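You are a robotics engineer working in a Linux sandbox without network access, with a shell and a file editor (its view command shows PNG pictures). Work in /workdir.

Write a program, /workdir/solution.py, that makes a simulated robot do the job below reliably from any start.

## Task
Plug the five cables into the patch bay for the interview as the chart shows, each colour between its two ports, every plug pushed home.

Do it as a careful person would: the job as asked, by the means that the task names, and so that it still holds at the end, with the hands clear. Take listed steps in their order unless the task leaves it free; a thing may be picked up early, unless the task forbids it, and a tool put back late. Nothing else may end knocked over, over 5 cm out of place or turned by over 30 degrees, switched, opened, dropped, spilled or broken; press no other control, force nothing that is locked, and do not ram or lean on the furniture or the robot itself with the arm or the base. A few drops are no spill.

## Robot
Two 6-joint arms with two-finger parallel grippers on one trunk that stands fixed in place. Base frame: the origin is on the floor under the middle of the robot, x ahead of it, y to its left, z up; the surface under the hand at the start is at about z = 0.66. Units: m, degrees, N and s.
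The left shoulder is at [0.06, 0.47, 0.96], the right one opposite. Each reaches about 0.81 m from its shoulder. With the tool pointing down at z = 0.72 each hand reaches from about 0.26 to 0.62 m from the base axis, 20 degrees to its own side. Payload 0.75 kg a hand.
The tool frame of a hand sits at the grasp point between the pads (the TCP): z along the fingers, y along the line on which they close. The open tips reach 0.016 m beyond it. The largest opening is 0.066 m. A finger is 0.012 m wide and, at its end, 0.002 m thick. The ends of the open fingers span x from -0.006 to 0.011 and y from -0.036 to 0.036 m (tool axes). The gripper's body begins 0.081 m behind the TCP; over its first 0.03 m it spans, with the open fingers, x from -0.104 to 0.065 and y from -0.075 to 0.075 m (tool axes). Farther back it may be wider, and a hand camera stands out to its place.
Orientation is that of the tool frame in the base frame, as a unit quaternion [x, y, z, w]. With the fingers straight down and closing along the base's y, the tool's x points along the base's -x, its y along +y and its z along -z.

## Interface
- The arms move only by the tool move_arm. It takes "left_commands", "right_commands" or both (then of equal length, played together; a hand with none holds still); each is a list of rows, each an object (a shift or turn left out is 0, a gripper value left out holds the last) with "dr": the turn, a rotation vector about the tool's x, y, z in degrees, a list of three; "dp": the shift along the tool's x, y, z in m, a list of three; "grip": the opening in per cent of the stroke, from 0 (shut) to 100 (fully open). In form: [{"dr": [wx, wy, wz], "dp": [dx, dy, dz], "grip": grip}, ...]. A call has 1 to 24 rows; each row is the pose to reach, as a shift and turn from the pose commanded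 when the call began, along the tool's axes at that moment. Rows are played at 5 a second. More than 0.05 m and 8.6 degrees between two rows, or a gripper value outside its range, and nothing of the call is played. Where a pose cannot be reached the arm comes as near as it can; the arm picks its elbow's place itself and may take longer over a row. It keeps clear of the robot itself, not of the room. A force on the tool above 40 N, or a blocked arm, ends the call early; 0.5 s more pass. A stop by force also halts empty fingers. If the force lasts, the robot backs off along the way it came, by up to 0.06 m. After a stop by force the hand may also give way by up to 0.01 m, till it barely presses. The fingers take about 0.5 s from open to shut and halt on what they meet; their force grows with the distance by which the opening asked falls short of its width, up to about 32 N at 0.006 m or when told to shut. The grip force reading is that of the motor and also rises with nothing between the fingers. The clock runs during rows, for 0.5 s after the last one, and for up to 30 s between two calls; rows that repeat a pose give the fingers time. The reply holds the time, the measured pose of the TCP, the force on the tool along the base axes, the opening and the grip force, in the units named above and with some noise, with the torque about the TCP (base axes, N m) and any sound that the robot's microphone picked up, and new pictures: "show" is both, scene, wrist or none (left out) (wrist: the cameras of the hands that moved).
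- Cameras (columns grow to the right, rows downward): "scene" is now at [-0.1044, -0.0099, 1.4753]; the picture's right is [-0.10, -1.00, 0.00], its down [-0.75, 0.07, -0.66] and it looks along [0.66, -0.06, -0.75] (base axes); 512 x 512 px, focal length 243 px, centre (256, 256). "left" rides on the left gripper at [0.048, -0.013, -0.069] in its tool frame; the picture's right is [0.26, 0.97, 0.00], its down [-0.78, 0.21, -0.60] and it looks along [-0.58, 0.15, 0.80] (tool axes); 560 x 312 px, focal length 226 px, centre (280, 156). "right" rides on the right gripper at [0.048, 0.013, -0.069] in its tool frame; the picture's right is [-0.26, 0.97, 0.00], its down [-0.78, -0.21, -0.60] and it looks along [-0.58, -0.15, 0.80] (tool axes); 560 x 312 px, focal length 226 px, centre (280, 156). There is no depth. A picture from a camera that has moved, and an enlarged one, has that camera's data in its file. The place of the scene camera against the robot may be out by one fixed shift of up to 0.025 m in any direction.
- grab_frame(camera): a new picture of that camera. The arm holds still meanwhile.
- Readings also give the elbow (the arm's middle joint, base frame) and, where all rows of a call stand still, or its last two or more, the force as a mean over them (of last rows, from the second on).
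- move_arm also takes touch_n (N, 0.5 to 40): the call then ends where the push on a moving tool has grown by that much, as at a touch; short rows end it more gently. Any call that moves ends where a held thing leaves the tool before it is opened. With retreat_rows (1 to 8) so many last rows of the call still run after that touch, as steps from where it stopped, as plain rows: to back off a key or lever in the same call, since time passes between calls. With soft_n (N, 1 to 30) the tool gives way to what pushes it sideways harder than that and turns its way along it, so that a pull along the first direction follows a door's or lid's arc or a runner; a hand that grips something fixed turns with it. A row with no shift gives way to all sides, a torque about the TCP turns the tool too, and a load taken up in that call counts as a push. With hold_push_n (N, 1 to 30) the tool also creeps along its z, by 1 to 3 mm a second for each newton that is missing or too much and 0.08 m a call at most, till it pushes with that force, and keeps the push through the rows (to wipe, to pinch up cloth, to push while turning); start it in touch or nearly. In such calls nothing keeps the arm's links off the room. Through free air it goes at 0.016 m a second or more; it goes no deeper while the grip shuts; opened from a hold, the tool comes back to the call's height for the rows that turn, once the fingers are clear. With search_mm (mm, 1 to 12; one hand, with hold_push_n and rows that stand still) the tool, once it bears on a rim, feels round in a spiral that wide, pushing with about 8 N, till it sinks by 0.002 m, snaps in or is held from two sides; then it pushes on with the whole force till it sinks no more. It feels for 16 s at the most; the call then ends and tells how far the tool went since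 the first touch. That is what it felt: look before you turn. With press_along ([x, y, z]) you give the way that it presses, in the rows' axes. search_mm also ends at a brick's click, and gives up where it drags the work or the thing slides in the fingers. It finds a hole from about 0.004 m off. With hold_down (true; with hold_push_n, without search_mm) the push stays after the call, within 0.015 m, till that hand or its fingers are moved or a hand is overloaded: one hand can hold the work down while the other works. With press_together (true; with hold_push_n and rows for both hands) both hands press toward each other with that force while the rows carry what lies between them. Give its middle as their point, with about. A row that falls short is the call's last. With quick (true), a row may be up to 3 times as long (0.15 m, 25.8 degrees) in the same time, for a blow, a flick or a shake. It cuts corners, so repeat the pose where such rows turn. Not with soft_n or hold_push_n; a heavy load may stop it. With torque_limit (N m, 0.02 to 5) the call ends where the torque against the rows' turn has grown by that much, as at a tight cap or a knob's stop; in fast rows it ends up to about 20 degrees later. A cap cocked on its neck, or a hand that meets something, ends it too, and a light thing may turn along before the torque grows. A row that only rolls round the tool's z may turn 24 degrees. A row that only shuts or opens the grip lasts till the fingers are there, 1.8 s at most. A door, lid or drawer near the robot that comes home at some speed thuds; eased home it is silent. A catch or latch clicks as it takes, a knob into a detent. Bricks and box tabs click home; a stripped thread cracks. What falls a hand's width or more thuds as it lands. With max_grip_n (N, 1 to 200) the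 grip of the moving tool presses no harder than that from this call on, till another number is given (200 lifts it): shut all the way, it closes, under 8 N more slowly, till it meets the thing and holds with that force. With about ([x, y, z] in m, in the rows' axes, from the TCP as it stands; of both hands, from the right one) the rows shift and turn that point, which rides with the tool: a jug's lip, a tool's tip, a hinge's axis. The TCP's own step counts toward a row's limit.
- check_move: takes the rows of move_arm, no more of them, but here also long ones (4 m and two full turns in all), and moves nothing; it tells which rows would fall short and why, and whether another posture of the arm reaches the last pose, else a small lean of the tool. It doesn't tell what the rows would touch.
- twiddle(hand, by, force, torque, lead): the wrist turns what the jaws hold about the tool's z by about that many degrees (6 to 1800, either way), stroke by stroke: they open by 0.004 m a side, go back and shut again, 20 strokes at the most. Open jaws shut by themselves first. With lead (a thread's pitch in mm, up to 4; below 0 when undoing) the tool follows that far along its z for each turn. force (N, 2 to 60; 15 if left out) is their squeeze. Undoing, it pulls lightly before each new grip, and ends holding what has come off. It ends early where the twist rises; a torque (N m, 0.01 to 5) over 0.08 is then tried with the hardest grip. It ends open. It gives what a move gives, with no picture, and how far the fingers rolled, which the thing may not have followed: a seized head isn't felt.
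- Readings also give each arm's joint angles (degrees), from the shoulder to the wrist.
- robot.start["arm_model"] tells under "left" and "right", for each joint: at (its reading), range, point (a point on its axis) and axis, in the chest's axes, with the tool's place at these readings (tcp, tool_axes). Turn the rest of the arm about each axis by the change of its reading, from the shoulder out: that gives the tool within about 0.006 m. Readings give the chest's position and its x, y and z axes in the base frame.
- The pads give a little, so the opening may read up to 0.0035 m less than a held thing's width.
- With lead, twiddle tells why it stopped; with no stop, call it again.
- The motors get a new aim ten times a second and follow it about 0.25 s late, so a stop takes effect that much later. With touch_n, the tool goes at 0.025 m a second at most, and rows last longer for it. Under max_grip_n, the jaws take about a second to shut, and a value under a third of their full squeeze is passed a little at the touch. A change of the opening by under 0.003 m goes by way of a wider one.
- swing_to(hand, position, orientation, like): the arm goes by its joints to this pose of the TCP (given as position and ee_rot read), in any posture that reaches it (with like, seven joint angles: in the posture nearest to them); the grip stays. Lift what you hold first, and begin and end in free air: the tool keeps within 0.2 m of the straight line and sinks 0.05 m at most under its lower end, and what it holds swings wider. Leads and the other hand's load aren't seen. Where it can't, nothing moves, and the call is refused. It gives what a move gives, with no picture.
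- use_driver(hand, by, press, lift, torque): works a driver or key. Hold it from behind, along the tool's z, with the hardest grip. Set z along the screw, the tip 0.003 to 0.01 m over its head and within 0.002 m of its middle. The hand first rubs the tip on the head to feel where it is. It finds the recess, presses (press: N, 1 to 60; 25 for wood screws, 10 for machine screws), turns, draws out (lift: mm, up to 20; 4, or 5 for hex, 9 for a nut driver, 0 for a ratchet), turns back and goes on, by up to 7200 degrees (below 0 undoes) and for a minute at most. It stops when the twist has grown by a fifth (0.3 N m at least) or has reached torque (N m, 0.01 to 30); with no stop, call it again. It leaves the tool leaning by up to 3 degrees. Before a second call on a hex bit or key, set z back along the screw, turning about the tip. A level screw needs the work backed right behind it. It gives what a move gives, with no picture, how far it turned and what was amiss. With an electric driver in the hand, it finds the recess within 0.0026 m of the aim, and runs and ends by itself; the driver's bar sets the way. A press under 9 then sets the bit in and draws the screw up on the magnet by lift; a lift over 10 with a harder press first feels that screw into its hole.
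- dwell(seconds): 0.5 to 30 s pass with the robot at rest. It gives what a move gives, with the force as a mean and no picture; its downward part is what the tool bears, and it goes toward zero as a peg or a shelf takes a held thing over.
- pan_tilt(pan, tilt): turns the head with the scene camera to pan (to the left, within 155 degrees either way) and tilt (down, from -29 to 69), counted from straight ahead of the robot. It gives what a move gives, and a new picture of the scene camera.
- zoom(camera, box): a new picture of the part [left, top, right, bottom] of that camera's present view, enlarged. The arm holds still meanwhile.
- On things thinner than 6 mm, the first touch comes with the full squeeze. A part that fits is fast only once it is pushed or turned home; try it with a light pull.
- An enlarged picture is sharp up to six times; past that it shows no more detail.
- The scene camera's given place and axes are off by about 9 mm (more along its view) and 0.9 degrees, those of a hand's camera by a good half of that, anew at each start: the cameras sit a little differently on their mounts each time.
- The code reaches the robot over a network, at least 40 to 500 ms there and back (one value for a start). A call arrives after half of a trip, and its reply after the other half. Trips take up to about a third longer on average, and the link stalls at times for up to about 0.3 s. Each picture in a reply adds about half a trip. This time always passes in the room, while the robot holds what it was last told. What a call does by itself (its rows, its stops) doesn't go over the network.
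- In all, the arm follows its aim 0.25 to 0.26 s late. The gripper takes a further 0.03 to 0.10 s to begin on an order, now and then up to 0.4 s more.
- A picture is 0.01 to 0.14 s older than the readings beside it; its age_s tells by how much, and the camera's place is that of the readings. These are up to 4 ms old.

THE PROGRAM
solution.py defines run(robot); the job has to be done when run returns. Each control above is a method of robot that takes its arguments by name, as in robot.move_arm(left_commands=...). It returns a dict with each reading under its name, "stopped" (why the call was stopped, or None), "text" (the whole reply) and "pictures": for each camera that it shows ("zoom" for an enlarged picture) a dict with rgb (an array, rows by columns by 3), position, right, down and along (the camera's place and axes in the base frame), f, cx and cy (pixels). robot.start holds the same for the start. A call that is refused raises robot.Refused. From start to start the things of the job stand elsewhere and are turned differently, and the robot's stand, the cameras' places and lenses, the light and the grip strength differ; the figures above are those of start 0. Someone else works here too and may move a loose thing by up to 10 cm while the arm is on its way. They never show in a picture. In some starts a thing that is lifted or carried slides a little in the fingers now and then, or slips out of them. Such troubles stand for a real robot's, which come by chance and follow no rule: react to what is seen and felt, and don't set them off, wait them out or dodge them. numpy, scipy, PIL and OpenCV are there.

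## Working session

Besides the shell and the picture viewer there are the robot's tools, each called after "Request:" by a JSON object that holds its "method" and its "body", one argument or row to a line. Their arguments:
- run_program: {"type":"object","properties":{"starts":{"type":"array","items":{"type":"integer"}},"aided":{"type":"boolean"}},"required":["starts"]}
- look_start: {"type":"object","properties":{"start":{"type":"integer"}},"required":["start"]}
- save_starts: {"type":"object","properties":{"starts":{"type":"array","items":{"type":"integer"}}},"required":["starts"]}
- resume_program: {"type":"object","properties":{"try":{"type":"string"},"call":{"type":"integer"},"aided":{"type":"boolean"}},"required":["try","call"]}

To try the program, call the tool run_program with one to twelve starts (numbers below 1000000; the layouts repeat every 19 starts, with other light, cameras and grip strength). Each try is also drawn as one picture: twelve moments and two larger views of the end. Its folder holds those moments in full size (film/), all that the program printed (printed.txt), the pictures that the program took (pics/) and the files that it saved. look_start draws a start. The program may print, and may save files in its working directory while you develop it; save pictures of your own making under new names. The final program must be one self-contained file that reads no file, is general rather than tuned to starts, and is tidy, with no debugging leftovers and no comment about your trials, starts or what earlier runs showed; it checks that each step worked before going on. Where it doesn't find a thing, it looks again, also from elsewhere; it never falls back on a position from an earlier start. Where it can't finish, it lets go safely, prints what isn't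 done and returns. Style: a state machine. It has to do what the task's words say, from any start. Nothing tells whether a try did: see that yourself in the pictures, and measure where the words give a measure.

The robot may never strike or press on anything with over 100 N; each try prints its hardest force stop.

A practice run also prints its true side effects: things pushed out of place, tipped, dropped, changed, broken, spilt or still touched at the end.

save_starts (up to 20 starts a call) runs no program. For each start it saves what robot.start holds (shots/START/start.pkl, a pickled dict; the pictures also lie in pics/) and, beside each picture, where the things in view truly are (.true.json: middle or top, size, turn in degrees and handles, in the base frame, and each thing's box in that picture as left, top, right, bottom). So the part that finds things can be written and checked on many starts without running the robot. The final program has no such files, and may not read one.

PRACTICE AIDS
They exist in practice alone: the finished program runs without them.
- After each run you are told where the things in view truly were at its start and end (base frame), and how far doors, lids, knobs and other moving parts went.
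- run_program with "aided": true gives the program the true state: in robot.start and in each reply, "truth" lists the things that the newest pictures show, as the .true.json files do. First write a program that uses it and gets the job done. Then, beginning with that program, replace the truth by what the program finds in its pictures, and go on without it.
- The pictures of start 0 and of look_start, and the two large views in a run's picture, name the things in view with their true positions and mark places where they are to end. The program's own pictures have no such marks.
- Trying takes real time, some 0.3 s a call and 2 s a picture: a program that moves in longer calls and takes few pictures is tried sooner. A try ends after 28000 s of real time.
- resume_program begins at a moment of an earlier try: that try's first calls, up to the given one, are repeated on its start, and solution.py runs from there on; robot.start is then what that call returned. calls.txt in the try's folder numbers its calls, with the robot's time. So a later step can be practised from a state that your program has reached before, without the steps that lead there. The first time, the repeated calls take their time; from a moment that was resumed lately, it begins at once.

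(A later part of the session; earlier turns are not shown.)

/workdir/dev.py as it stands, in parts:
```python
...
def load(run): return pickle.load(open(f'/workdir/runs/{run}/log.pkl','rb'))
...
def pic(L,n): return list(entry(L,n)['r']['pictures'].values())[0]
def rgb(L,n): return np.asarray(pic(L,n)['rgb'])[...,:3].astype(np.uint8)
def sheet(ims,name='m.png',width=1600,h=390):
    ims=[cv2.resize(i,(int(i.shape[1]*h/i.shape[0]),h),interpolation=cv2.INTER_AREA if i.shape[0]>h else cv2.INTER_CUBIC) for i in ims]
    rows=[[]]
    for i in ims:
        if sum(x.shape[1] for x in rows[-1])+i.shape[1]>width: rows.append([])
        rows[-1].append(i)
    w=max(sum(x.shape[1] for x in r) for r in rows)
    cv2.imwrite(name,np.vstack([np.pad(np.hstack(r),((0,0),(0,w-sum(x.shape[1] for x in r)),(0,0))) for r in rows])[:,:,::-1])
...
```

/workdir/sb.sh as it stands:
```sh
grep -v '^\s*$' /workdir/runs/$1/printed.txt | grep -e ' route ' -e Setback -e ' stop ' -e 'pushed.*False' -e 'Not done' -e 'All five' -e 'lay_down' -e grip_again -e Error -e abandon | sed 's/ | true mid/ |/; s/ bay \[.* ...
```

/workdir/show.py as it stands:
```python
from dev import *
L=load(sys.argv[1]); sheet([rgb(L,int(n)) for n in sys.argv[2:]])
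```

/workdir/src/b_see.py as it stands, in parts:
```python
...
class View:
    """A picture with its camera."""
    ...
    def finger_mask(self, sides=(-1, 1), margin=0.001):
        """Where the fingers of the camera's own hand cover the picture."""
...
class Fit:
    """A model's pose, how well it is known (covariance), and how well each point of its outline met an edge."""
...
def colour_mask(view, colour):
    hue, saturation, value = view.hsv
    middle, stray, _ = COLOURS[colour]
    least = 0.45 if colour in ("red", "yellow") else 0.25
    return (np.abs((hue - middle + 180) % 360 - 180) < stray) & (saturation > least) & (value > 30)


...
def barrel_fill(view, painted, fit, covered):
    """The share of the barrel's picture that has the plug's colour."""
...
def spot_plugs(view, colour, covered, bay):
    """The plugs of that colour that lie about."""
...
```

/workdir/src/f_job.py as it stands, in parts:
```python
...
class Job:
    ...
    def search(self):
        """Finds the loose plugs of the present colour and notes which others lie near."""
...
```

View /workdir/m.png

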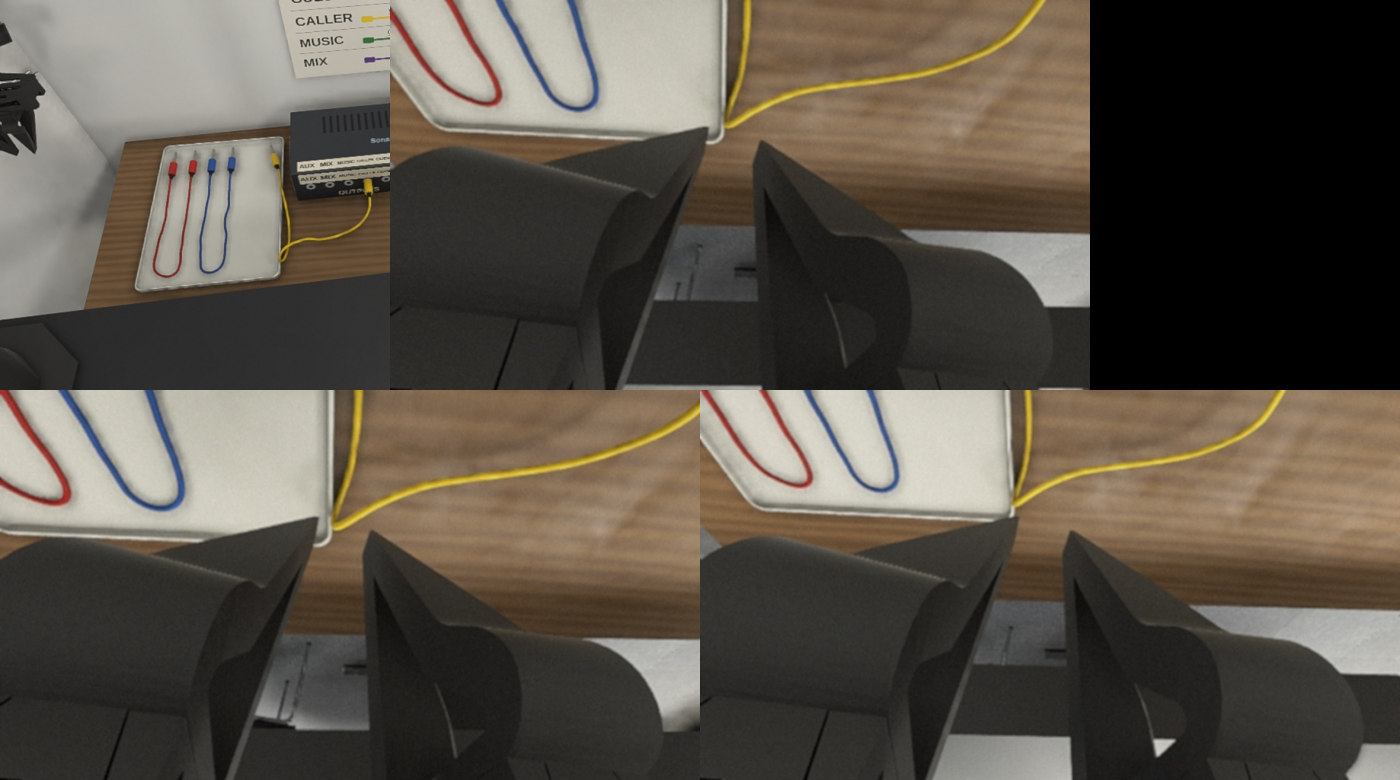

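```bash
cd /workdir && sh sb.sh 027_start136 | cut -c1-170 | head -50; cat t41.py | head -30; cat t50.py | head -40
```

```text
26 #21 l yellow 3 barrel 0 32 - [0.512 0.262 [0.983 0.177 -63.6 22.1
138 #76 l yellow 9 pin 0 5 - [0.506 0.217 [0.651 0.758 -3.0 53.3
Setback in pick: the yellow plug is not where it was
159 #88 l yellow 9 pin 0 -8 - [0.506 0.217 [0.641 0.767 11.1 60.3
Setback in pick: the yellow plug is not where it was
180 #100 l yellow 9 pin 0 15 - [0.506 0.217 [0.653 0.756 -15.3 50.9
Setback in pick: the yellow plug is not where it was
201 #113 l tug yellow [0.506 0.217 0.667] [0.493 0.202 0.668] 18 [-0.090 0.040 0.000] [23.0 54.0 71.4 20.1 60.6 -116.0]
Setback in tug: the yellow cable is not where it was
229 #125 l yellow 9 pin 0 5 - [0.506 0.217 [0.653 0.756 -2.5 53.5
Setback in pick: the yellow plug is not where it was
250 #137 l yellow 9 pin 0 -8 - [0.506 0.217 [0.649 0.760 11.2 60.7
Setback in pick: the yellow plug is not where it was
271 #149 l yellow 9 pin 0 15 - [0.506 0.217 [0.649 0.760 -15.5 51.0
Setback in pick: the yellow plug is not where it was
292 #162 l tug yellow [0.506 0.217 0.667] [0.493 0.202 0.668] 18 [-0.090 0.040 0.000] [23.0 53.9 71.6 20.1 60.5 -115.7]
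Setback in tug: the yellow cable is not where it was
320 #174 l blue 4 pin 0 5 - [0.499 0.340 [0.986 0.166 -1.5 43.0
433 #238 l blue 6 pin 0 5 - [0.509 0.260 [0.659 0.752 -3.7 50.2
548 #305 l red 5 pin 0 5 - [0.486 0.416 [0.983 0.180 -0.7 39.0
665 #371 l red 7 pin 0 5 - [0.473 0.292 [0.544 0.838 -3.0 42.8
Setback in pick: the red plug is not where it was
688 #383 l red 7 pin 0 -8 - [0.473 0.293 [0.549 0.834 13.7 50.0
807 #453 r green 8 barrel 8 32 - [0.607 -0.469 [0.988 0.151 59.4 15.8
893 #503 r green 2 pin 12 23 - [0.577 -0.427 [0.818 -0.575 -20.3 16.6
1012 #573 r purple 10 barrel 8 36 - [0.620 -0.546 [0.992 0.111 64.2 19.4
1110 #631 r purple 1 pin 12 30 - [0.597 -0.466 [0.763 -0.646 -54.4 15.2
1232 #702 l yellow 9 pin 0 5 - [0.507 0.217 [0.657 0.752 -2.2 53.6
Setback in pick: the yellow plug is not where it was
1252 #714 l yellow 9 pin 0 -8 - [0.508 0.217 [0.663 0.745 13.1 62.9
All five cables are plugged in as the chart shows.
from dev import *
S=pickle.load(open('gapset.pkl','rb'))
def gap2(view, bay, index, colour, pen):
    axis, covered = bay.R[:, 0], others_mask(view, colour)
    seat = bay.p + bay.R @ port_place(index) - SEATED * axis
    image, outline = colour_image(view, colour), plug_outline(view, covered, False)
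    priors = [Fit.guess(seat - gap * axis, bay.R, (0.004, 0.0006, 0.0003), (0.5, 1, 1.5), bay.R) for gap in np.arange(0, 0.025, 0.004)]
    fit = max((fit_edges(view, image, outline, prior, (4, 3, 2, 1.5), 12) for prior in priors), key=lambda fit: fit.met.sum()-pen*abs((seat - fit.p) @ axis))
    fill = barrel_fill(view, colour_mask(view, colour), fit, covered)
    return (seat - fit.p) @ axis*1000, fit.met.sum(), fill
rows=[]
for s in S:
    v=View(s['pic'],s['shift']); bay=Fit(s['p'],s['R'],None)
    for i,c,g,m,f in s['gaps']:
        r=gap2(v,bay,i,c,700); rows.append((g,m,f,*r))
        if abs(g)>1.5 or abs(r[0])>1.5 or r[1]<45 or r[2]<0.8: print(s['run'],s['n'],i,c,'old %.1f %.0f %.2f'%(g,m,f),'new %.1f %.0f %.2f'%r)
    # empty ports
    filled={g[0] for g in s['gaps']}; chart={5:'red',7:'red',4:'blue',6:'blue',3:'yellow',9:'yellow',2:'green',8:'green',1:'purple',10:'purple'}
    for i in set(chart)-filled:
        r=gap2(v,bay,i,chart[i],700)
        if r[1]>20 and r[2]>0.35: print('EMPTY',s['run'],s['n'],i,chart[i],'%.1f %.0f %.2f'%r)
rows=np.array(rows); print(len(rows)); print(np.percentile(rows,[1,10,50,90,99],axis=0))
from dev import *
import re
exec(open('src/e_chart.py').read())
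f=lambda t:np.array(re.search(r'\[(.*?)\]',t).group(1).split(),float)
strips={}; ok=0
for run in sorted(glob.glob('runs/018*')+glob.glob('runs/019*')+glob.glob('runs/02*')):
    if not glob.glob(run+"/log.pkl"): continue
    run=run[5:]; L=load(run)
    try: room=[e['trace'] for e in L if ' - room ' in e.get('trace','')][0]
    except IndexError: continue
    wall=float(room.split()[-1])+0.012
    b=[e['trace'] for e in L if 'scene bay' in e.get('trace','')][0]
    n=int(re.search(r'#(\d+)',room).group(1))+1
    view=View(pic(L,n),f(room)-f(b))
    try: c=read_chart(view,wall)
    except Trouble as t: c=str(t)
    if c=={5:'red',7:'red',4:'blue',6:'blue',3:'yellow',9:'yellow',2:'green',8:'green',1:'purple',10:'purple'}: ok+=1
    else: print(run,c)
    v=View(pic(L,int(re.search(r'#(\d+)',b).group(1)))); rv=np.array(re.findall(r'\[(.*?)\]',b)[1].split(),float)
    strips[int(run.split('start')[1])%19]=rectify(v,(f(b),rotmat(np.radians(rv))),np.linspace(0.225,-0.225,780),np.linspace(0.04,0.008,44))
print(ok,sorted(strips))
S=[strips[k] for k in sorted(strips)]; S+= [S[0]*0]*(len(S)%2); h=len(S)//2
cv2.imwrite('m.png',np.hstack([np.vstack(S[:h]),np.vstack(S[h:])])[:,:,::-1])
```

```bash
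cd /workdir && grep -v '^\s*$' runs/027_start136/printed.txt | awk '$2 ~ /^#(7[6-9]|8[0-4]|11[3-9]|37[1-9]|38[0-8]|71[4-9])$/' | grep -v ===| cut -c1-200 | head -40; python show.py 027_start136 76 79 81 83 371 374 376 378 717
```

```text
138 #76 l route yellow 9 pin 0 5 - -8.57 [0.506 0.217 0.667] [0.651 0.758 -0.041] [27.2 51.8 73.9 -3.0 53.3 78.3]
144 #77 l travel 0 [0.488 0.197 0.826] [33.6 39.0 76.8 -2.8 63.5 84.1]
146 #79 l spot [[-6.9 12.3 -0.3]] [2.583]
146 #79 l travel 0 [0.520 0.251 0.724] [26.4 50.1 77.7 -3.0 51.1 74.4]
149 #81 l sight [-2.9 -8.8 3.6] [0.3 -0.5 -2.8] 24.11 0.7252 0 | true-seen [-0.4 -11.6 2.9]
149 #81 l sight [-2.9 -8.8 3.7] [0.2 -0.5 -2.9] 26.42 0.7516 0 | true-seen [-0.4 -11.5 2.8]
201 #113 l route tug yellow [0.506 0.217 0.667] [0.493 0.202 0.668] 18 [-0.090 0.040 0.000] [23.0 54.0 71.4 20.1 60.6 -116.0]
213 #114 l travel 0 [0.507 0.221 0.744] [22.4 52.0 71.3 19.6 62.8 -115.7]
215 #116 l cable [-22.5 -9.8 0.0]
219 #117 l settle [-1.3 0.8 -2.5] [0.356 -0.114 0.072]
219 #118 l cable [-20.8 -23.8 0.1]
665 #371 l route red 7 pin 0 5 - -13.02 [0.473 0.292 0.668] [0.544 0.838 -0.048] [20.4 42.3 94.2 -3.0 42.8 79.6]
673 #372 l travel 0 [0.458 0.271 0.827] [27.6 28.4 95.8 -2.6 55.2 86.0]
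676 #374 l spot [[-8.2 10.1 1.9]] [2.49]
676 #374 l travel 0 [0.481 0.327 0.727] [20.2 40.5 97.5 -4.6 41.0 78.4]
678 #376 l sight [-1.4 -7.3 -0.3] [0.645 -0.454 0.186] 28.7 0.7221 0 | true-seen [1.1 -10.1 2.8]
678 #376 l sight [-1.4 -7.3 -0.3] [0.640 -0.447 0.260] 29.63 0.7215 0 | true-seen [1.1 -10.1 2.7]
686 #380 l travel 0 [0.400 0.470 0.940] [0.0 1.0 112.4 0.0 66.6 -0.0]
688 #382 - scene bay [0.496 -0.099 0.705] [-0.046 0.501 -0.532] 0.9054 185.2
688 #382 - gap 3 yellow [0.723 -0.061 0.018] 77.43 1
688 #382 - gap 4 blue [0.648 0.229 0.014] 80.55 1
688 #382 - gap 6 blue [0.860 -0.072 0.017] 83.75 1
688 #382 - gap 5 red [0.715 -0.125 0.009] 80.43 1
688 #383 l route red 7 pin 0 -8 - -12.32 [0.473 0.293 0.667] [0.549 0.834 -0.052] [13.3 45.3 89.0 13.7 50.0 60.7]
696 #384 l travel 0 [0.478 0.302 0.828] [17.2 31.2 91.4 12.2 60.7 67.5]
698 #386 l spot [[-15.2 3.6 11.0]] [2.334]
698 #386 l travel 0 [0.482 0.329 0.737] [15.3 40.8 94.5 9.7 47.4 62.6]
701 #388 l sight [1.7 -4.1 -7.8] [0.1 -0.2 -3.6] 39.73 0.7109 1 | true-seen [4.3 -7.2 2.2]
1252 #714 l route yellow 9 pin 0 -8 - -7.814 [0.508 0.217 0.665] [0.663 0.745 -0.076] [20.2 56.8 65.2 13.1 62.9 62.0]
1258 #715 l travel 0 [0.516 0.229 0.826] [23.3 43.6 69.0 12.5 71.4 67.1]
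1260 #717 l spot [[-14.7 5.6 10.9]] [2.308]
1260 #717 l travel 0 [0.522 0.253 0.734] [21.9 51.6 72.5 9.6 59.3 62.0]
1263 #719 l sight [1.2 -3.7 -7.1] [0.1 -0.2 -2.3] 39.38 0.7717 1 | true-seen [1.9 -10.3 3.5]Traceback (most recent call last):
  File "/workdir/show.py", line 2, in <module>
    L=load(sys.argv[1]); sheet([rgb(L,int(n)) for n in sys.argv[2:]])
                                ~~~^^^^^^^^^^
  File "/workdir/dev.py", line 29, in rgb
    def rgb(L,n): return np.asarray(pic(L,n)['rgb'])[...,:3].astype(np.uint8)
                                    ~~~^^^^^
  File "/workdir/dev.py", line 28, in pic
    def pic(L,n): return list(entry(L,n)['r']['pictures'].values())[0]
                         ~~~~~~~~~~~~~~~~~~~~~~~~~~~~~~~~~~~~~~~~~~^^^
IndexError: list index out of range
```

View /workdir/m.png

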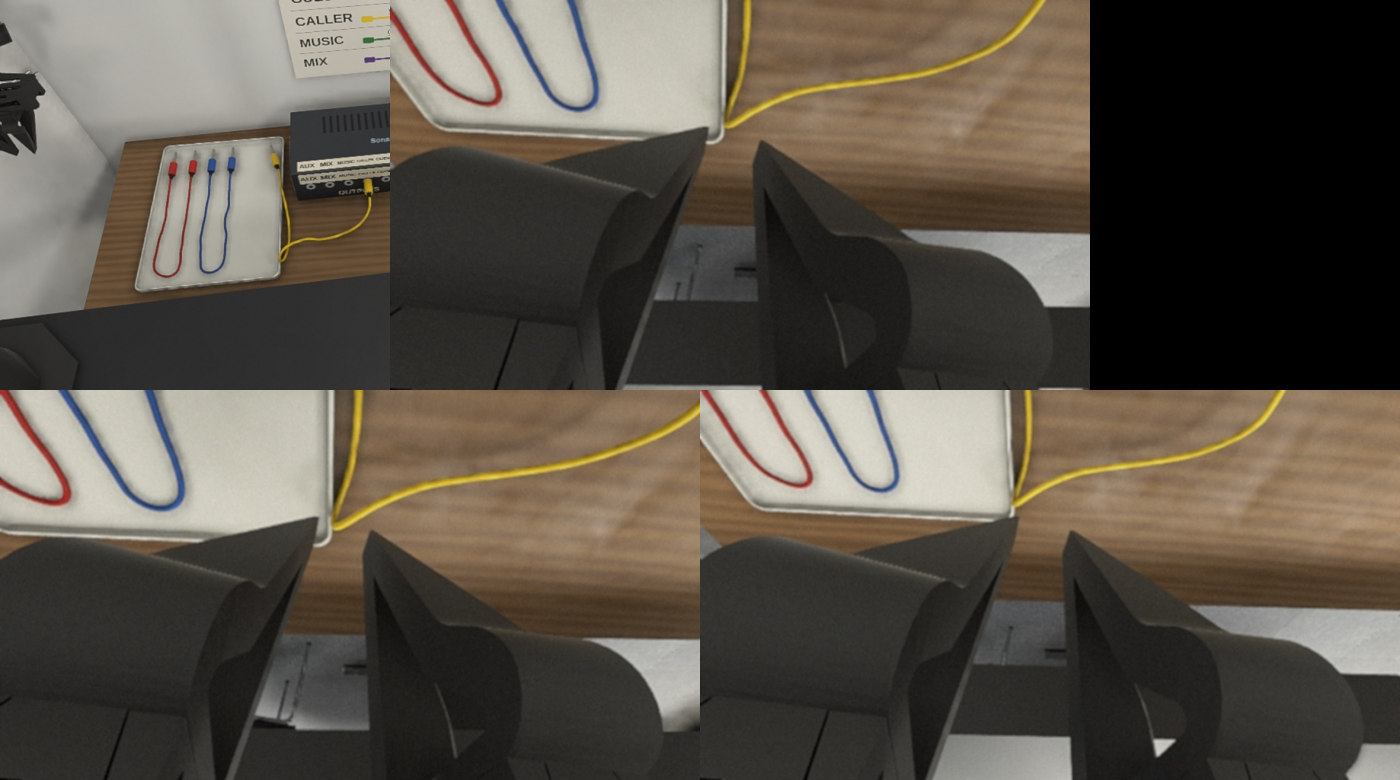

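```bash
cd /workdir && python show.py 027_start136 76 79 81 116 376 388
```

```text
(no output)
```

View /workdir/m.png

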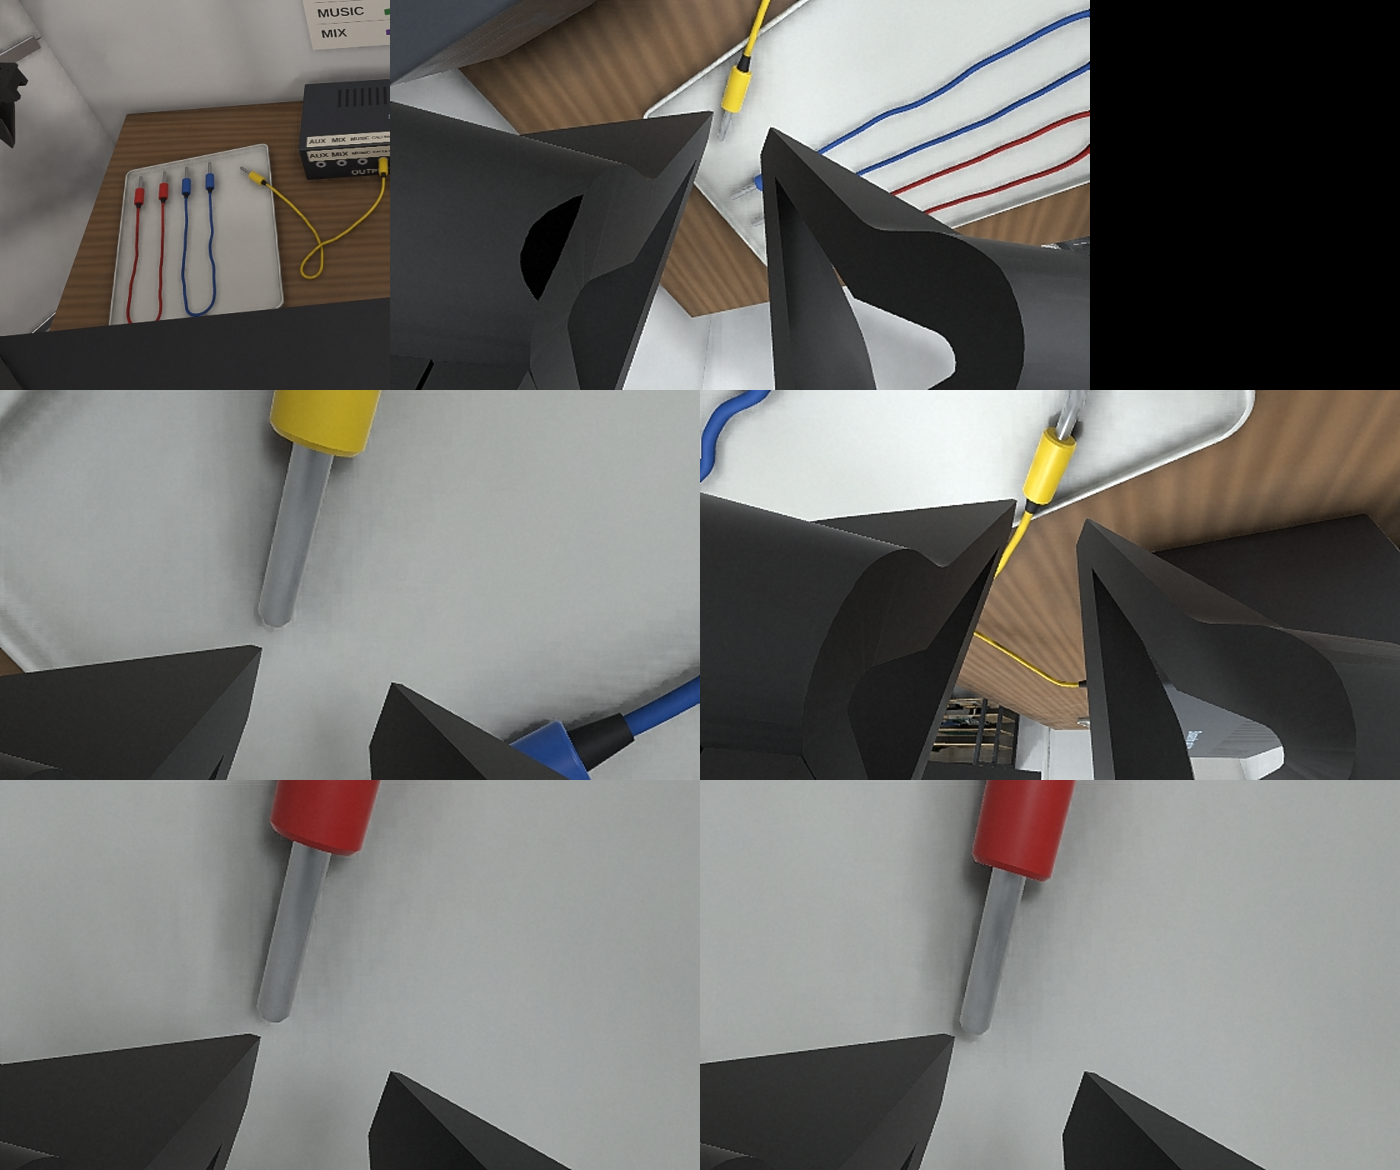

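```bash
cd /workdir && cat src/c_hand.py
```

```text
# ---------------------------------------------------------------- the hands and the room

CABLE_REACH, WALL_MARGIN = 0.42, 0.012
TRUNK_FRONT, TRUNK_TOP = 0.145, 0.865


class Grip:
    """A way to hold a plug: by its barrel, its pin or its cable, the hand rolled about it and leaning along it."""

    # For each part: where it is gripped, the opening before and the widths after, and the rolls and leans worth trying.
    PARTS = {"barrel": (-0.001, 0.026, (0.009, 0.016), (0, 8, -8), (32, 28, 36, 24, 40, 21)),
             "pin": (0.033, 0.018, (0.003, 0.008), (0, 12, -12, 24, -24), (5, 15, 23, 30, 36, -8, -20)),
             "cable": (0.0, 0.022, (0.0, 0.011), (0,), (5, 18, -10, 30))}

    def __init__(self, part, roll, lean, lying):
        self.part, self.roll, self.lean = part, roll, lean
        self.station, self.opening, self.widths = self.PARTS[part][:3]
        self.axes, self.depth = attitude(0, roll, lean), 0.009
        if lying:
            corner = FINGER_HALF * abs(self.axes[2, 0]) + (self.opening / 2 + FINGER_THICK) * abs(self.axes[2, 1])
            self.depth = FINGER_TIP - (0.0078 - corner) / abs(self.axes[2, 2])

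    def pose(self, plug, gap=0.0):
        R = frame_along(plug.R[:, 0]) @ self.axes
        return plug.p + self.station * plug.R[:, 0] - (self.depth + gap) * R[:, 2], R

    def lookouts(self, plug):
        """Poses from which the camera has the barrel in the part of its picture that the fingers leave free."""
        for distance, aside, upright in ((0.16, 0, 0), (0.12, 0, 0), (0.14, 0, 25), (0.2, 0.02, 0), (0.12, -0.02, 25)):
            R = self.pose(plug)[1] @ turn(Y, upright)
            yield plug.p + R @ [0.3 * distance - 0.028, aside, -distance], R

    def held(self):
        """Where this grip leaves the plug in the tool's frame."""
        axis = self.axes.T @ X
        return self.depth * Z - self.station * axis, axis


class Room:
    """What the hands have to keep clear of."""

    def __init__(self):
        self.bay, self.wall, self.filled = None, np.inf, set()

    def port(self, index):
        return self.bay.p + self.bay.R @ port_place(index)

    def bay_gaps(self, points):
        """How far each point is from the bay's case."""
        if self.bay is None:
            return np.ones(len(points))
        local = (points - self.bay.p) @ self.bay.R
        return (np.abs(local - X * BAY_DEPTH / 2) - [BAY_DEPTH / 2, BAY_WIDTH / 2, BAY_TOP]).max(1)

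    def clearance(self, p, R, width):
        """The least gap round the hand; the fingertips may reach down to the desk and to the bay's top."""
        half = width / 2
        sections = [(0.005, half + 0.002, 0.016), (0.008, half + 0.009, 0.0), (0.011, half + 0.015, -0.015),
                    (0.016, half + 0.038, -0.036), (0.016, half + 0.055, -0.05),
                    (0.025, 0.075, -0.081), (0.04, 0.04, -0.2), (0.045, 0.045, -0.28)]
        points = [(a * x, b * y, z) for x, y, z in sections for a in (-1, 1) for b in (-1, 1)]
        points += [(x, b * 0.033, z) for x, z in ((-0.104, -0.081), (-0.104, -0.111), (0.075, -0.06)) for b in (-1, 1)]
        points = np.array(points) @ R.T + p
        gaps = [self.wall - points[:, 0].max(), points[8:, 2].min() - DESK - 0.005, 0.74 - np.abs(points[:, 1]).max(),
                np.maximum(points[:, 0] - TRUNK_FRONT, points[:, 2] - TRUNK_TOP).min(),
                self.bay_gaps(points)[0 if p[2] < DESK + PORT_HEIGHT + BAY_TOP else 8:].min()]
        for index in self.filled:
            local = (points - self.port(index)) @ self.bay.R
            gaps.append((np.abs(local + [0.025, 0, 0.02]) - [0.025, 0.0075, 0.0275]).max(1).min())
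        return min(gaps)


class Hand(Arm):
    """An arm with its camera and the plug that it holds."""

    def __init__(self, robot, side, room):
        super().__init__(robot, side)
        self.room = room
        self.first_view = View(robot.start["pictures"][side], hand=(self.p, self.R, self.width))
        self.mount = np.zeros(3)
        self.home = np.array([0.40, 0.47 * self.sign, 0.94])
        self.grip = self.centre = self.axis = self.tether = None

    def look(self, point=None, times=2.3):
        """A picture, or an enlarged one round the point.

        The arm settles on after a move, so its pose is renewed from the camera's.
        """
        first, (p, R, _) = self.first_view, self.first_view.hand
        if point is None:
            picture = self.robot.grab_frame(camera=self.side)["pictures"][self.side]
        else:
            box = first.box_round(p + R @ ((point - self.p) @ self.R - self.mount), times)
            picture = self.robot.zoom(camera=self.side, box=box)["pictures"]["zoom"]
        view = View(picture)
        turned = view.axes @ first.axes.T
        self.p, self.R = view.origin + turned @ (p - first.origin), turned @ R
        view.origin, view.hand = view.origin + self.R @ self.mount, (self.p, self.R, self.width)
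        return view

    def calibrate(self):
        """Finds how the camera sits on the hand from the fingertips in its picture."""
        self.set_grip(0.028)
        for lean in (0, 50, 25):
            self.travel(self.home, attitude(0, 0, lean))
            offset, quality = fit_fingertips(self.look())
            trace(self, "mount", offset * 1000, quality)
            if quality > 0.6:
                self.mount = self.mount + offset
                return
        raise Trouble("the %s camera does not show its fingertips" % self.side)

    def free_way(self, start, end):
        """Whether the way between two postures keeps clear of the room and leaves a held cable slack."""
        poses, room = self.kin.way(start, end, 13), self.room
        tips = np.array([FINGER_TIP * Z] + [self.centre + k * self.axis for k in (-0.03, PIN_TIP) if self.holds()])
        if self.holds() and self.tether is not None:
            spans = [norm(p - self.tether) for p, _ in poses]
            if max(spans) > max(CABLE_REACH, norm(self.p - self.tether) + 0.02):
                return False
        gaps = np.array([(room.clearance(p, R, self.width), room.bay_gaps(tips @ R.T + p).min()) for p, R in poses])
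        return np.all(gaps > np.minimum(0.03, gaps[[0, -1]].min(0) - 0.003))

    def move(self, p, R, q, splits=2):
        """One leg of a long move; tells whether the arm got there. A plug is carried in rows, whose way is known."""
        try:
            whole = self.glide(p, R, q) if self.holds() and self.can_glide(q) else self.swing(p, R, q)
        except self.robot.Refused as refusal:
            trace(self, "refused", np.degrees(self.q), np.degrees(q), str(refusal)[:110], str(refusal)[110:220])
            if not self.can_glide(q):
                half = (self.q + q) / 2
                legs = (*self.kin.forward(half)[:2], half), (p, R, q)
                return splits > 0 and all(self.move(*leg, splits - 1) for leg in legs)
            whole = self.glide(p, R, q)
        if not whole:
            self.shift(0.03 * unit((self.home - [0.06, 0, 0] - self.p) * [1, 0, 1]))
            raise Trouble("the %s arm was stopped on its way" % self.side)
        return True

    def travel(self, p, R, like=None):
        """A long move, by way of a higher pose where the direct way is not free."""
        ends = self.postures(p, R, 3.0 * self.holds())
        if like is not None:
            ends = sorted(ends, key=lambda q: norm(q - like))[:1]
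        lift = np.array([-0.04, 0, 0.08])
        here, there = (self.p + lift, self.R), (p + lift, R)
        middle = (self.p + p) / 2 * [0, 1, 0] + [0.38, 0, 0.87], attitude(0, 0, 10)
        detours = [[], [there], [here], [middle], [here, there], [here, middle, there]]
        for detour in detours if self.holds() else detours + [[(self.home, DOWN)]]:
            for end in ends:
                postures = [self.kin.posture_like(*pose, self.q if pose is here else end) for pose in detour] + [end]
                if any(q is None for q in postures) or not all(map(self.free_way, [self.q] + postures, postures)):
                    continue
                trace(self, "travel", len(detour), p, np.degrees(end))
                if all(self.move(*pose, q) for pose, q in zip(detour + [(p, R)], postures)):
                    return
        raise Trouble("the %s arm finds no free way" % self.side)

    def parked(self):
        return norm(self.p - self.home) < 0.03

    def park(self):
        if not self.parked():
            self.travel(self.home, DOWN)

    def sight(self, colour, plug, shift, twist):
        """The plug near where it was thought to be, seen between the open fingers."""
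        view = self.look(plug.p)
        covered = view.finger_mask(margin=0.0005)
        for spread, tries in ((1, 25), (2, 80)):
            seen = fit_plug(view, colour, Fit.guess(plug.p, plug.R, spread * shift, spread * twist), covered, tries)
            trace(self, "sight", (seen.p - plug.p) * 1000, np.degrees(seen.R[:, 0] - plug.R[:, 0]), seen.coloured, seen.met.mean(), seen.fill, plug=(colour, seen))
            if seen.coloured > 25 and seen.met.mean() > 0.35 and seen.fill > FILL:
                return seen
        raise Trouble("the %s plug is not where it was" % colour)

    def find_offered(self, colour, guess, grip):
        """The plug that the other hand holds out; the two hands' readings differ by some centimetres."""
        p, R = grip.pose(guess, 0.11)
        for offset in ([-0.018, 0, 0], [-0.045, 0, -0.01], [0.01, 0.025, -0.02], [-0.02, -0.03, -0.03]):
            self.travel(p + R @ offset, R)
            view = self.look(guess.p, 1.5)
            plug = spot_offered(view, colour, guess, view.finger_mask())
            if plug is not None:
                return plug
        raise Trouble("the %s hand does not see the plug that is held out" % self.side)

    def grasp(self, colour, plug, grip, shortfall=0.005):
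        """Closes in on the plug from a little way off, looking again at each step, and grips it."""
        for gap, shift, twist in ((0.022, 0.008, 6), (0.007, 0.004, 3), (0.0, 0.003, 3)):
            plug = self.sight(colour, plug, shift, twist)
            self.settle(*grip.pose(plug, gap), 0.002 if gap else 0.0015, 2, touch_n=18)
        if (grip.pose(plug)[0] - self.p) @ self.R[:, 2] > shortfall:
            raise Trouble("something is in the fingers' way to the %s plug" % colour)
        self.set_grip(0.0)
        trace(self, "gripped", self.width, self.force, (grip.pose(plug)[0] - self.p) @ self.R * 1000)
        if not grip.widths[0] < self.width < grip.widths[1]:
            self.set_grip(grip.opening)
            raise Trouble("the fingers did not close on the %s plug" % colour)
        self.grip, (self.centre, self.axis) = grip, grip.held()

    def pinch_cable(self, colour, spot, grip):
        """Comes down over the cable, looking again on the way, till the fingertips touch, and shuts them."""
        for gap, within in ((0.035, 0.045), (0.02, 0.015)):
            seen = [found for found in spot_cable(self.look(), colour) if found.R[:, 0] @ spot.R[:, 0] > 0.85]
            seen = min(seen, key=lambda found: norm(found.p - spot.p), default=None)
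            trace(self, "cable", None if seen is None else (seen.p - spot.p) * 1000)
            if seen is None or norm(seen.p - spot.p) > within:
                raise Trouble("the %s cable is not where it was" % colour)
            spot = Fit(spot.p + seen.R[:, 1] * ((seen.p - spot.p) @ seen.R[:, 1]), spot.R, None)
            self.settle(*grip.pose(spot, gap), 0.003, 2, touch_n=15)
        self.steer(*grip.pose(spot, -0.02), step=0.005, touch_n=9)
        self.set_grip(0.0)
        trace(self, "pinched", self.width, self.p, self.force)
        if self.width > grip.widths[1]:
            raise Trouble("the fingers did not close on the %s cable" % colour)

    def holds(self):
        return self.grip is not None and self.grip.widths[0] < self.width < self.grip.widths[1]

    def see_held(self, colour):
        """Measures how the plug sits in the fingers; returns the picture."""
        by_pin, fits = self.grip.part == "pin", []
        view = self.look(self.p + self.R @ (self.centre + (0 if by_pin else 0.012) * self.axis), 1.6 if by_pin else 2.3)
        covered = view.finger_mask((-self.sign,), 0.0003)
        for slide, swing, tries in ((0.002, 3, 6), (0.005, 8, 20), (0.01, 20, 60)):
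            across, play = (0.0015, 4) if by_pin else (slide / 5, 0.8)
            prior = Fit.guess(self.p + self.R @ self.centre, frame_along(self.R @ self.axis),
                              (slide, across, slide), (play, swing, play), self.R)
            fits.append(fit_plug(view, colour, prior, covered, tries))
            seen = max(fits, key=lambda fit: (fit.coloured + fit.met.sum()) * min(fit.fill, 0.85) - 4 * fits.index(fit))
            if seen.coloured > 38 and seen.fill > 0.85 and seen.met.mean() > 0.7:
                break
        trace(self, "held", (seen.p - self.p) @ self.R * 1000, self.lean(), np.degrees((seen.R[:, 0] @ self.R - self.axis)), fits.index(seen), seen.coloured, seen.met.mean(), seen.fill, plug=(colour, seen))
        if not self.holds() or seen.coloured < 22 or seen.fill < 0.5:
            raise Trouble("the %s plug is not in the fingers as it should be" % colour)
        self.centre, self.axis = (seen.p - self.p) @ self.R, seen.R[:, 0] @ self.R
        return view

    def lean(self):
        return np.degrees(np.arctan2(self.axis[2], -self.axis[0]))

    def carrying(self, centre, axes, roll):
        """The pose that brings the held plug's barrel to centre, its tip along the first of the axes."""
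        R = axes @ attitude(0, roll, self.lean())
        R = rotmat(np.cross(R @ self.axis, axes[:, 0])) @ R
        return centre - R @ self.centre, R

    def let_go(self, back):
        """Opens the fingers and draws them back along themselves."""
        opening, self.grip = self.grip.opening - 0.002 if self.grip else max(self.width, 0.018), None
        self.set_grip(opening)
        for share in (0.3, 0.7):
            self.steer(self.p - share * back * self.R[:, 2], self.R, step=0.015)
```

```bash
cd /workdir && grep -v '^\s*$' runs/027_start132/printed.txt | awk '{n=substr($2,2)+0} n>=116 && n<=152' | grep -v ===| cut -c1-170 | head -40; python - <<'E'
from dev import *
L=load('027_start132')
ns=[e['n'] for e in L if 'n' in e and 116<=e['n']<=152 and e['r'].get('pictures')]
print(ns)
sheet([rgb(L,n) for n in ns],h=300)
E
```

```text
160 #117 l route tug yellow [0.546 0.167 0.668] [0.393 0.141 0.668] 5 [-0.110 0.040 0.000] [46.6 42.2 94.1 -5.6 40.4 57.2]
169 #118 l travel 0 [0.386 0.141 0.746] [46.8 39.4 94.7 -5.4 42.6 57.0]
170 #120 l cable [2.5 0.8 0.0]
172 #121 l settle [-0.4 0.1 1.1] [0.067 -0.133 0.004]
172 #122 l cable [-2.4 -1.3 0.0]
174 #123 l settle [0.325 -0.923 0.297] [-0.167 -0.146 0.108]
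175 #124 l stop stopped in row 4 (left hand): the force on the tool changed by as much as was asked; the commanded pose now li
176 #125 l pinched 0 [0.392 0.139 0.689] [1.4 -0.2 -0.3]
187 #131 l travel 0 [0.400 0.470 0.940] [0.0 1.0 112.3 -0.0 66.6 -0.0]
189 #133 - scene bay [0.441 -0.105 0.705] [-0.165 0.199 -0.460] 0.9136 190.3
189 #133 - gap 3 yellow [0.618 0.526 0.004] 75.46 1
189 #135 l route tug yellow [0.547 0.167 0.667] [0.395 0.141 0.668] 5 [-0.110 0.040 0.000] [46.4 42.3 93.8 -5.5 40.5 56.8]
196 #136 l travel 0 [0.388 0.141 0.746] [46.6 39.5 94.5 -5.3 42.7 56.7]
198 #138 l cable [3.5 0.5 0.0]
200 #139 l settle [0.258 -0.766 0.362] [0.175 -0.012 0.081]
200 #140 l cable [-1.8 -1.2 0.0]
201 #141 l settle [-0.143 -0.428 0.694] [-0.163 -0.032 -0.048]
202 #142 l stop stopped in row 4 (left hand): the force on the tool changed by as much as was asked; the commanded pose now li
203 #143 l pinched 0 [0.394 0.140 0.689] [1.3 -0.4 0.3]
214 #149 l travel 0 [0.400 0.470 0.940] [0.0 1.0 112.3 -0.0 66.6 -0.0]
216 #151 - scene bay [0.441 -0.105 0.705] [-0.166 0.190 -0.462] 0.9135 190.6
216 #151 - gap 3 yellow [0.700 0.513 0.006] 76.32 1
216 #152 l route yellow 9 pin 0 5 - -5.794 [0.326 0.150 0.669] [-0.976 0.219 0.010] [50.6 36.7 106.0 5.8 41.5 -146.6]
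[116, 117, 120, 122, 133, 134, 135, 138, 140, 151, 152]
```

View /workdir/m.png

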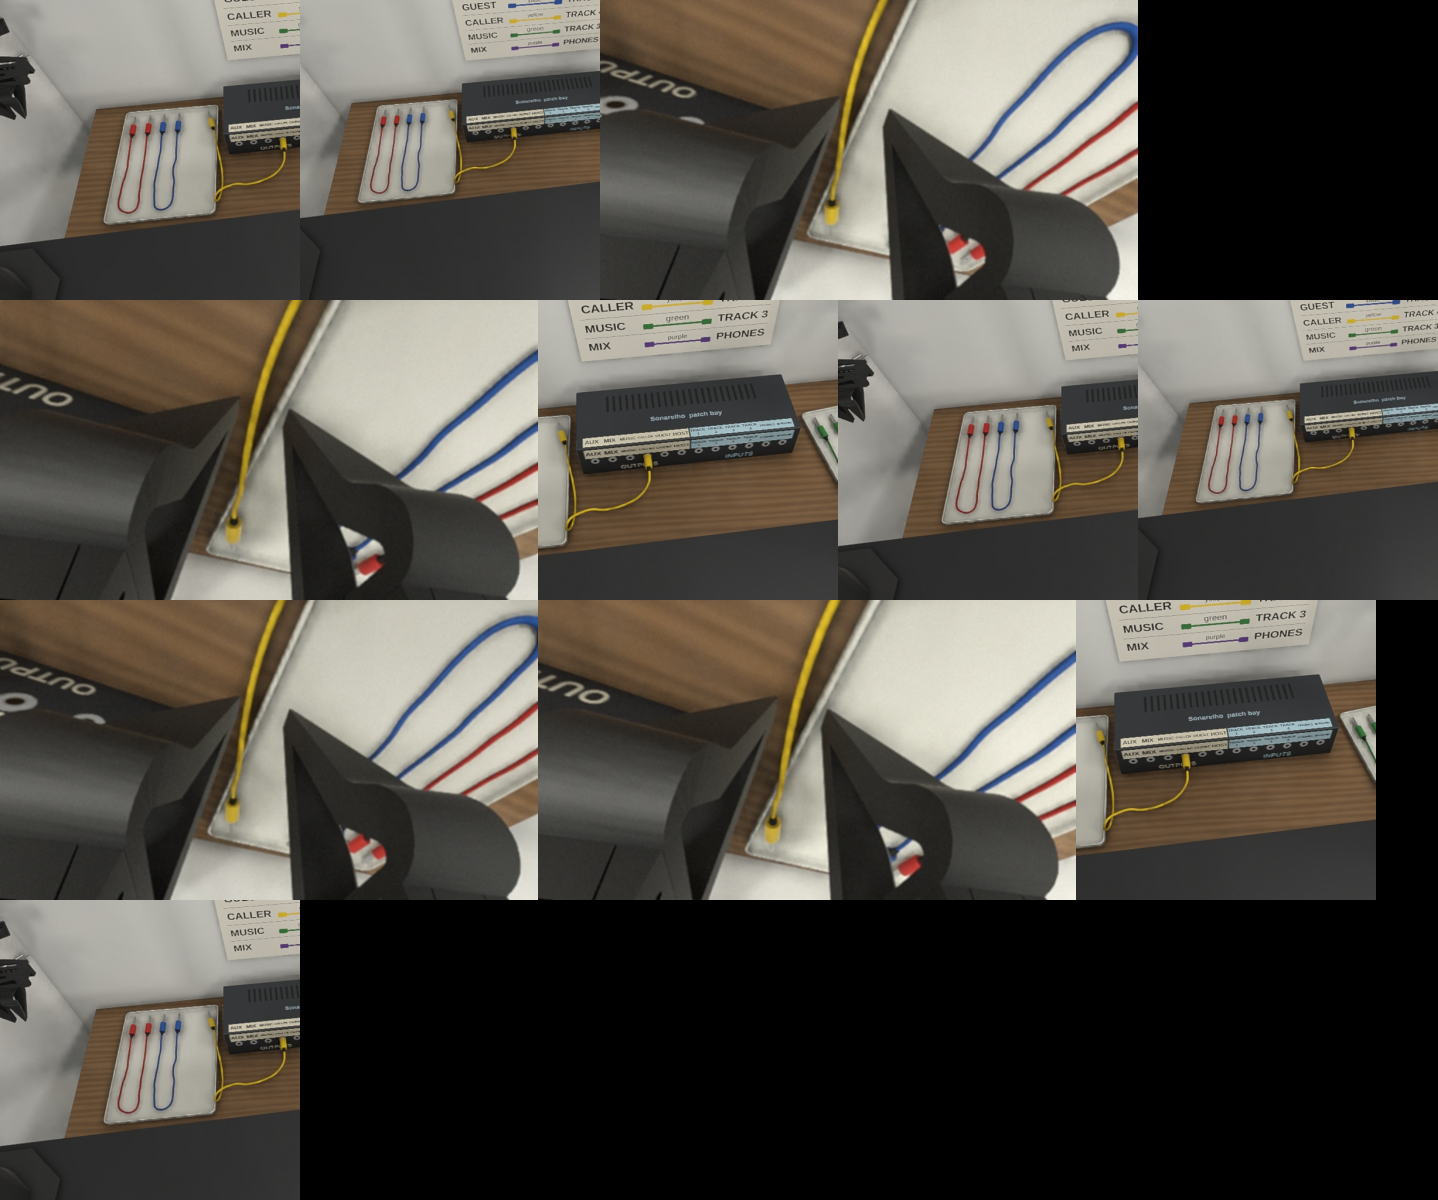

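```bash
cd /workdir && grep -h ' pinched ' runs/02*/printed.txt | cut -c1-90 | head -30; python - <<'E'
from dev import *
import re
L=load('027_start132')
f=lambda t:np.array(re.search(r'\[(.*?)\]',t).group(1).split(),float)
room=[e['trace'] for e in L if ' - room ' in e.get('trace','')][0]
b=[e['trace'] for e in L if 'scene bay' in e.get('trace','')][0]
bay=Fit(f(room),np.eye(3),None)
for n in (70,84,98,116,134,152):
    v=View(pic(L,n),f(room)-f(b))
    for c in ('yellow','red','blue'):
        print(n,c,[(x.p.round(3).tolist(),round(x.met.sum()),round(x.sureness,2),round(barrel_fill(v,colour_mask(v,c),x,v.finger_mask()),2)) for x in spot_plugs(v,c,v.finger_mask(),bay)]) if c=='yellow' or n==70 else 0
E
```

```text
661 #502 r pinched 0.0025 [0.441 -0.352 0.678] [-0.500 0.000 0.500]
108 #78 l pinched 0.0026 [0.394 0.173 0.676] [0.500 0.000 0.200]
510 #354 l pinched 0.0005 [0.291 0.011 0.676] [0.200 0.900 0.600]
1271 #841 l pinched 0.0049 [0.280 0.076 0.676] [-0.700 -0.100 -0.100]
1337 #891 l pinched 0.0008 [0.295 0.015 0.676] [0.0 -2.1 0.5]
1403 #941 l pinched 0 [0.298 0.027 0.676] [-0.1 1.8 1.6]
1468 #991 l pinched 0 [0.293 0.035 0.676] [0.100 0.400 -0.100]
121 #88 l pinched 0.0023 [0.396 0.174 0.676] [-0.200 0.700 0.800]
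114 #81 l pinched 0.0026 [0.379 0.173 0.676] [-0.900 -0.200 0.600]
93 #75 l pinched 0 [0.394 0.140 0.689] [1.4 -1.9 0.9]
137 #107 l pinched 0 [0.391 0.139 0.689] [-0.100 -0.200 -0.600]
98 #78 l pinched 0.0029 [0.393 0.172 0.677] [-2.6 1.9 0.4]
104 #79 l pinched 0.0029 [0.396 0.172 0.676] [-1.7 0.7 1.0]
176 #125 l pinched 0 [0.392 0.139 0.689] [1.4 -0.2 -0.3]
203 #143 l pinched 0 [0.394 0.140 0.689] [1.3 -0.4 0.3]
619 #442 l pinched 0.0047 [0.295 0.108 0.677] [-0.800 -0.600 0.700]
70 yellow [([0.45, -0.017, 0.673], 73, np.float32(2.39), np.float32(1.0)), ([0.546, 0.167, 0.668], 54, np.float32(2.72), np.float32(1.0))]
70 red [([0.551, 0.334, 0.668], 72, np.float32(2.57), np.float32(1.0)), ([0.551, 0.374, 0.668], 72, np.float32(2.52), np.float32(1.0))]
70 blue [([0.55, 0.257, 0.667], 72, np.float32(2.49), np.float32(1.0)), ([0.551, 0.296, 0.667], 72, np.float32(2.51), np.float32(1.0))]
84 yellow [([0.45, -0.017, 0.674], 73, np.float32(2.46), np.float32(1.0)), ([0.546, 0.167, 0.668], 53, np.float32(2.73), np.float32(1.0)), ([0.327, 0.149, 0.67], 37, np.float32(1.69), np.float32(1.0))]
98 yellow [([0.45, -0.017, 0.673], 73, np.float32(2.41), np.float32(1.0)), ([0.546, 0.167, 0.668], 52, np.float32(2.68), np.float32(1.0)), ([0.327, 0.15, 0.669], 38, np.float32(1.67), np.float32(1.0))]
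116 yellow [([0.45, -0.017, 0.673], 72, np.float32(2.4), np.float32(1.0)), ([0.547, 0.167, 0.668], 54, np.float32(2.71), np.float32(1.0)), ([0.327, 0.149, 0.669], 40, np.float32(1.65), np.float32(1.0))]
134 yellow [([0.451, -0.017, 0.673], 74, np.float32(2.35), np.float32(1.0)), ([0.547, 0.167, 0.667], 50, np.float32(2.75), np.float32(1.0)), ([0.327, 0.149, 0.67], 41, np.float32(1.69), np.float32(1.0))]
152 yellow [([0.45, -0.017, 0.673], 74, np.float32(2.4), np.float32(1.0)), ([0.547, 0.167, 0.667], 51, np.float32(2.71), np.float32(1.0)), ([0.327, 0.15, 0.669], 38, np.float32(1.7), np.float32(1.0))]
```

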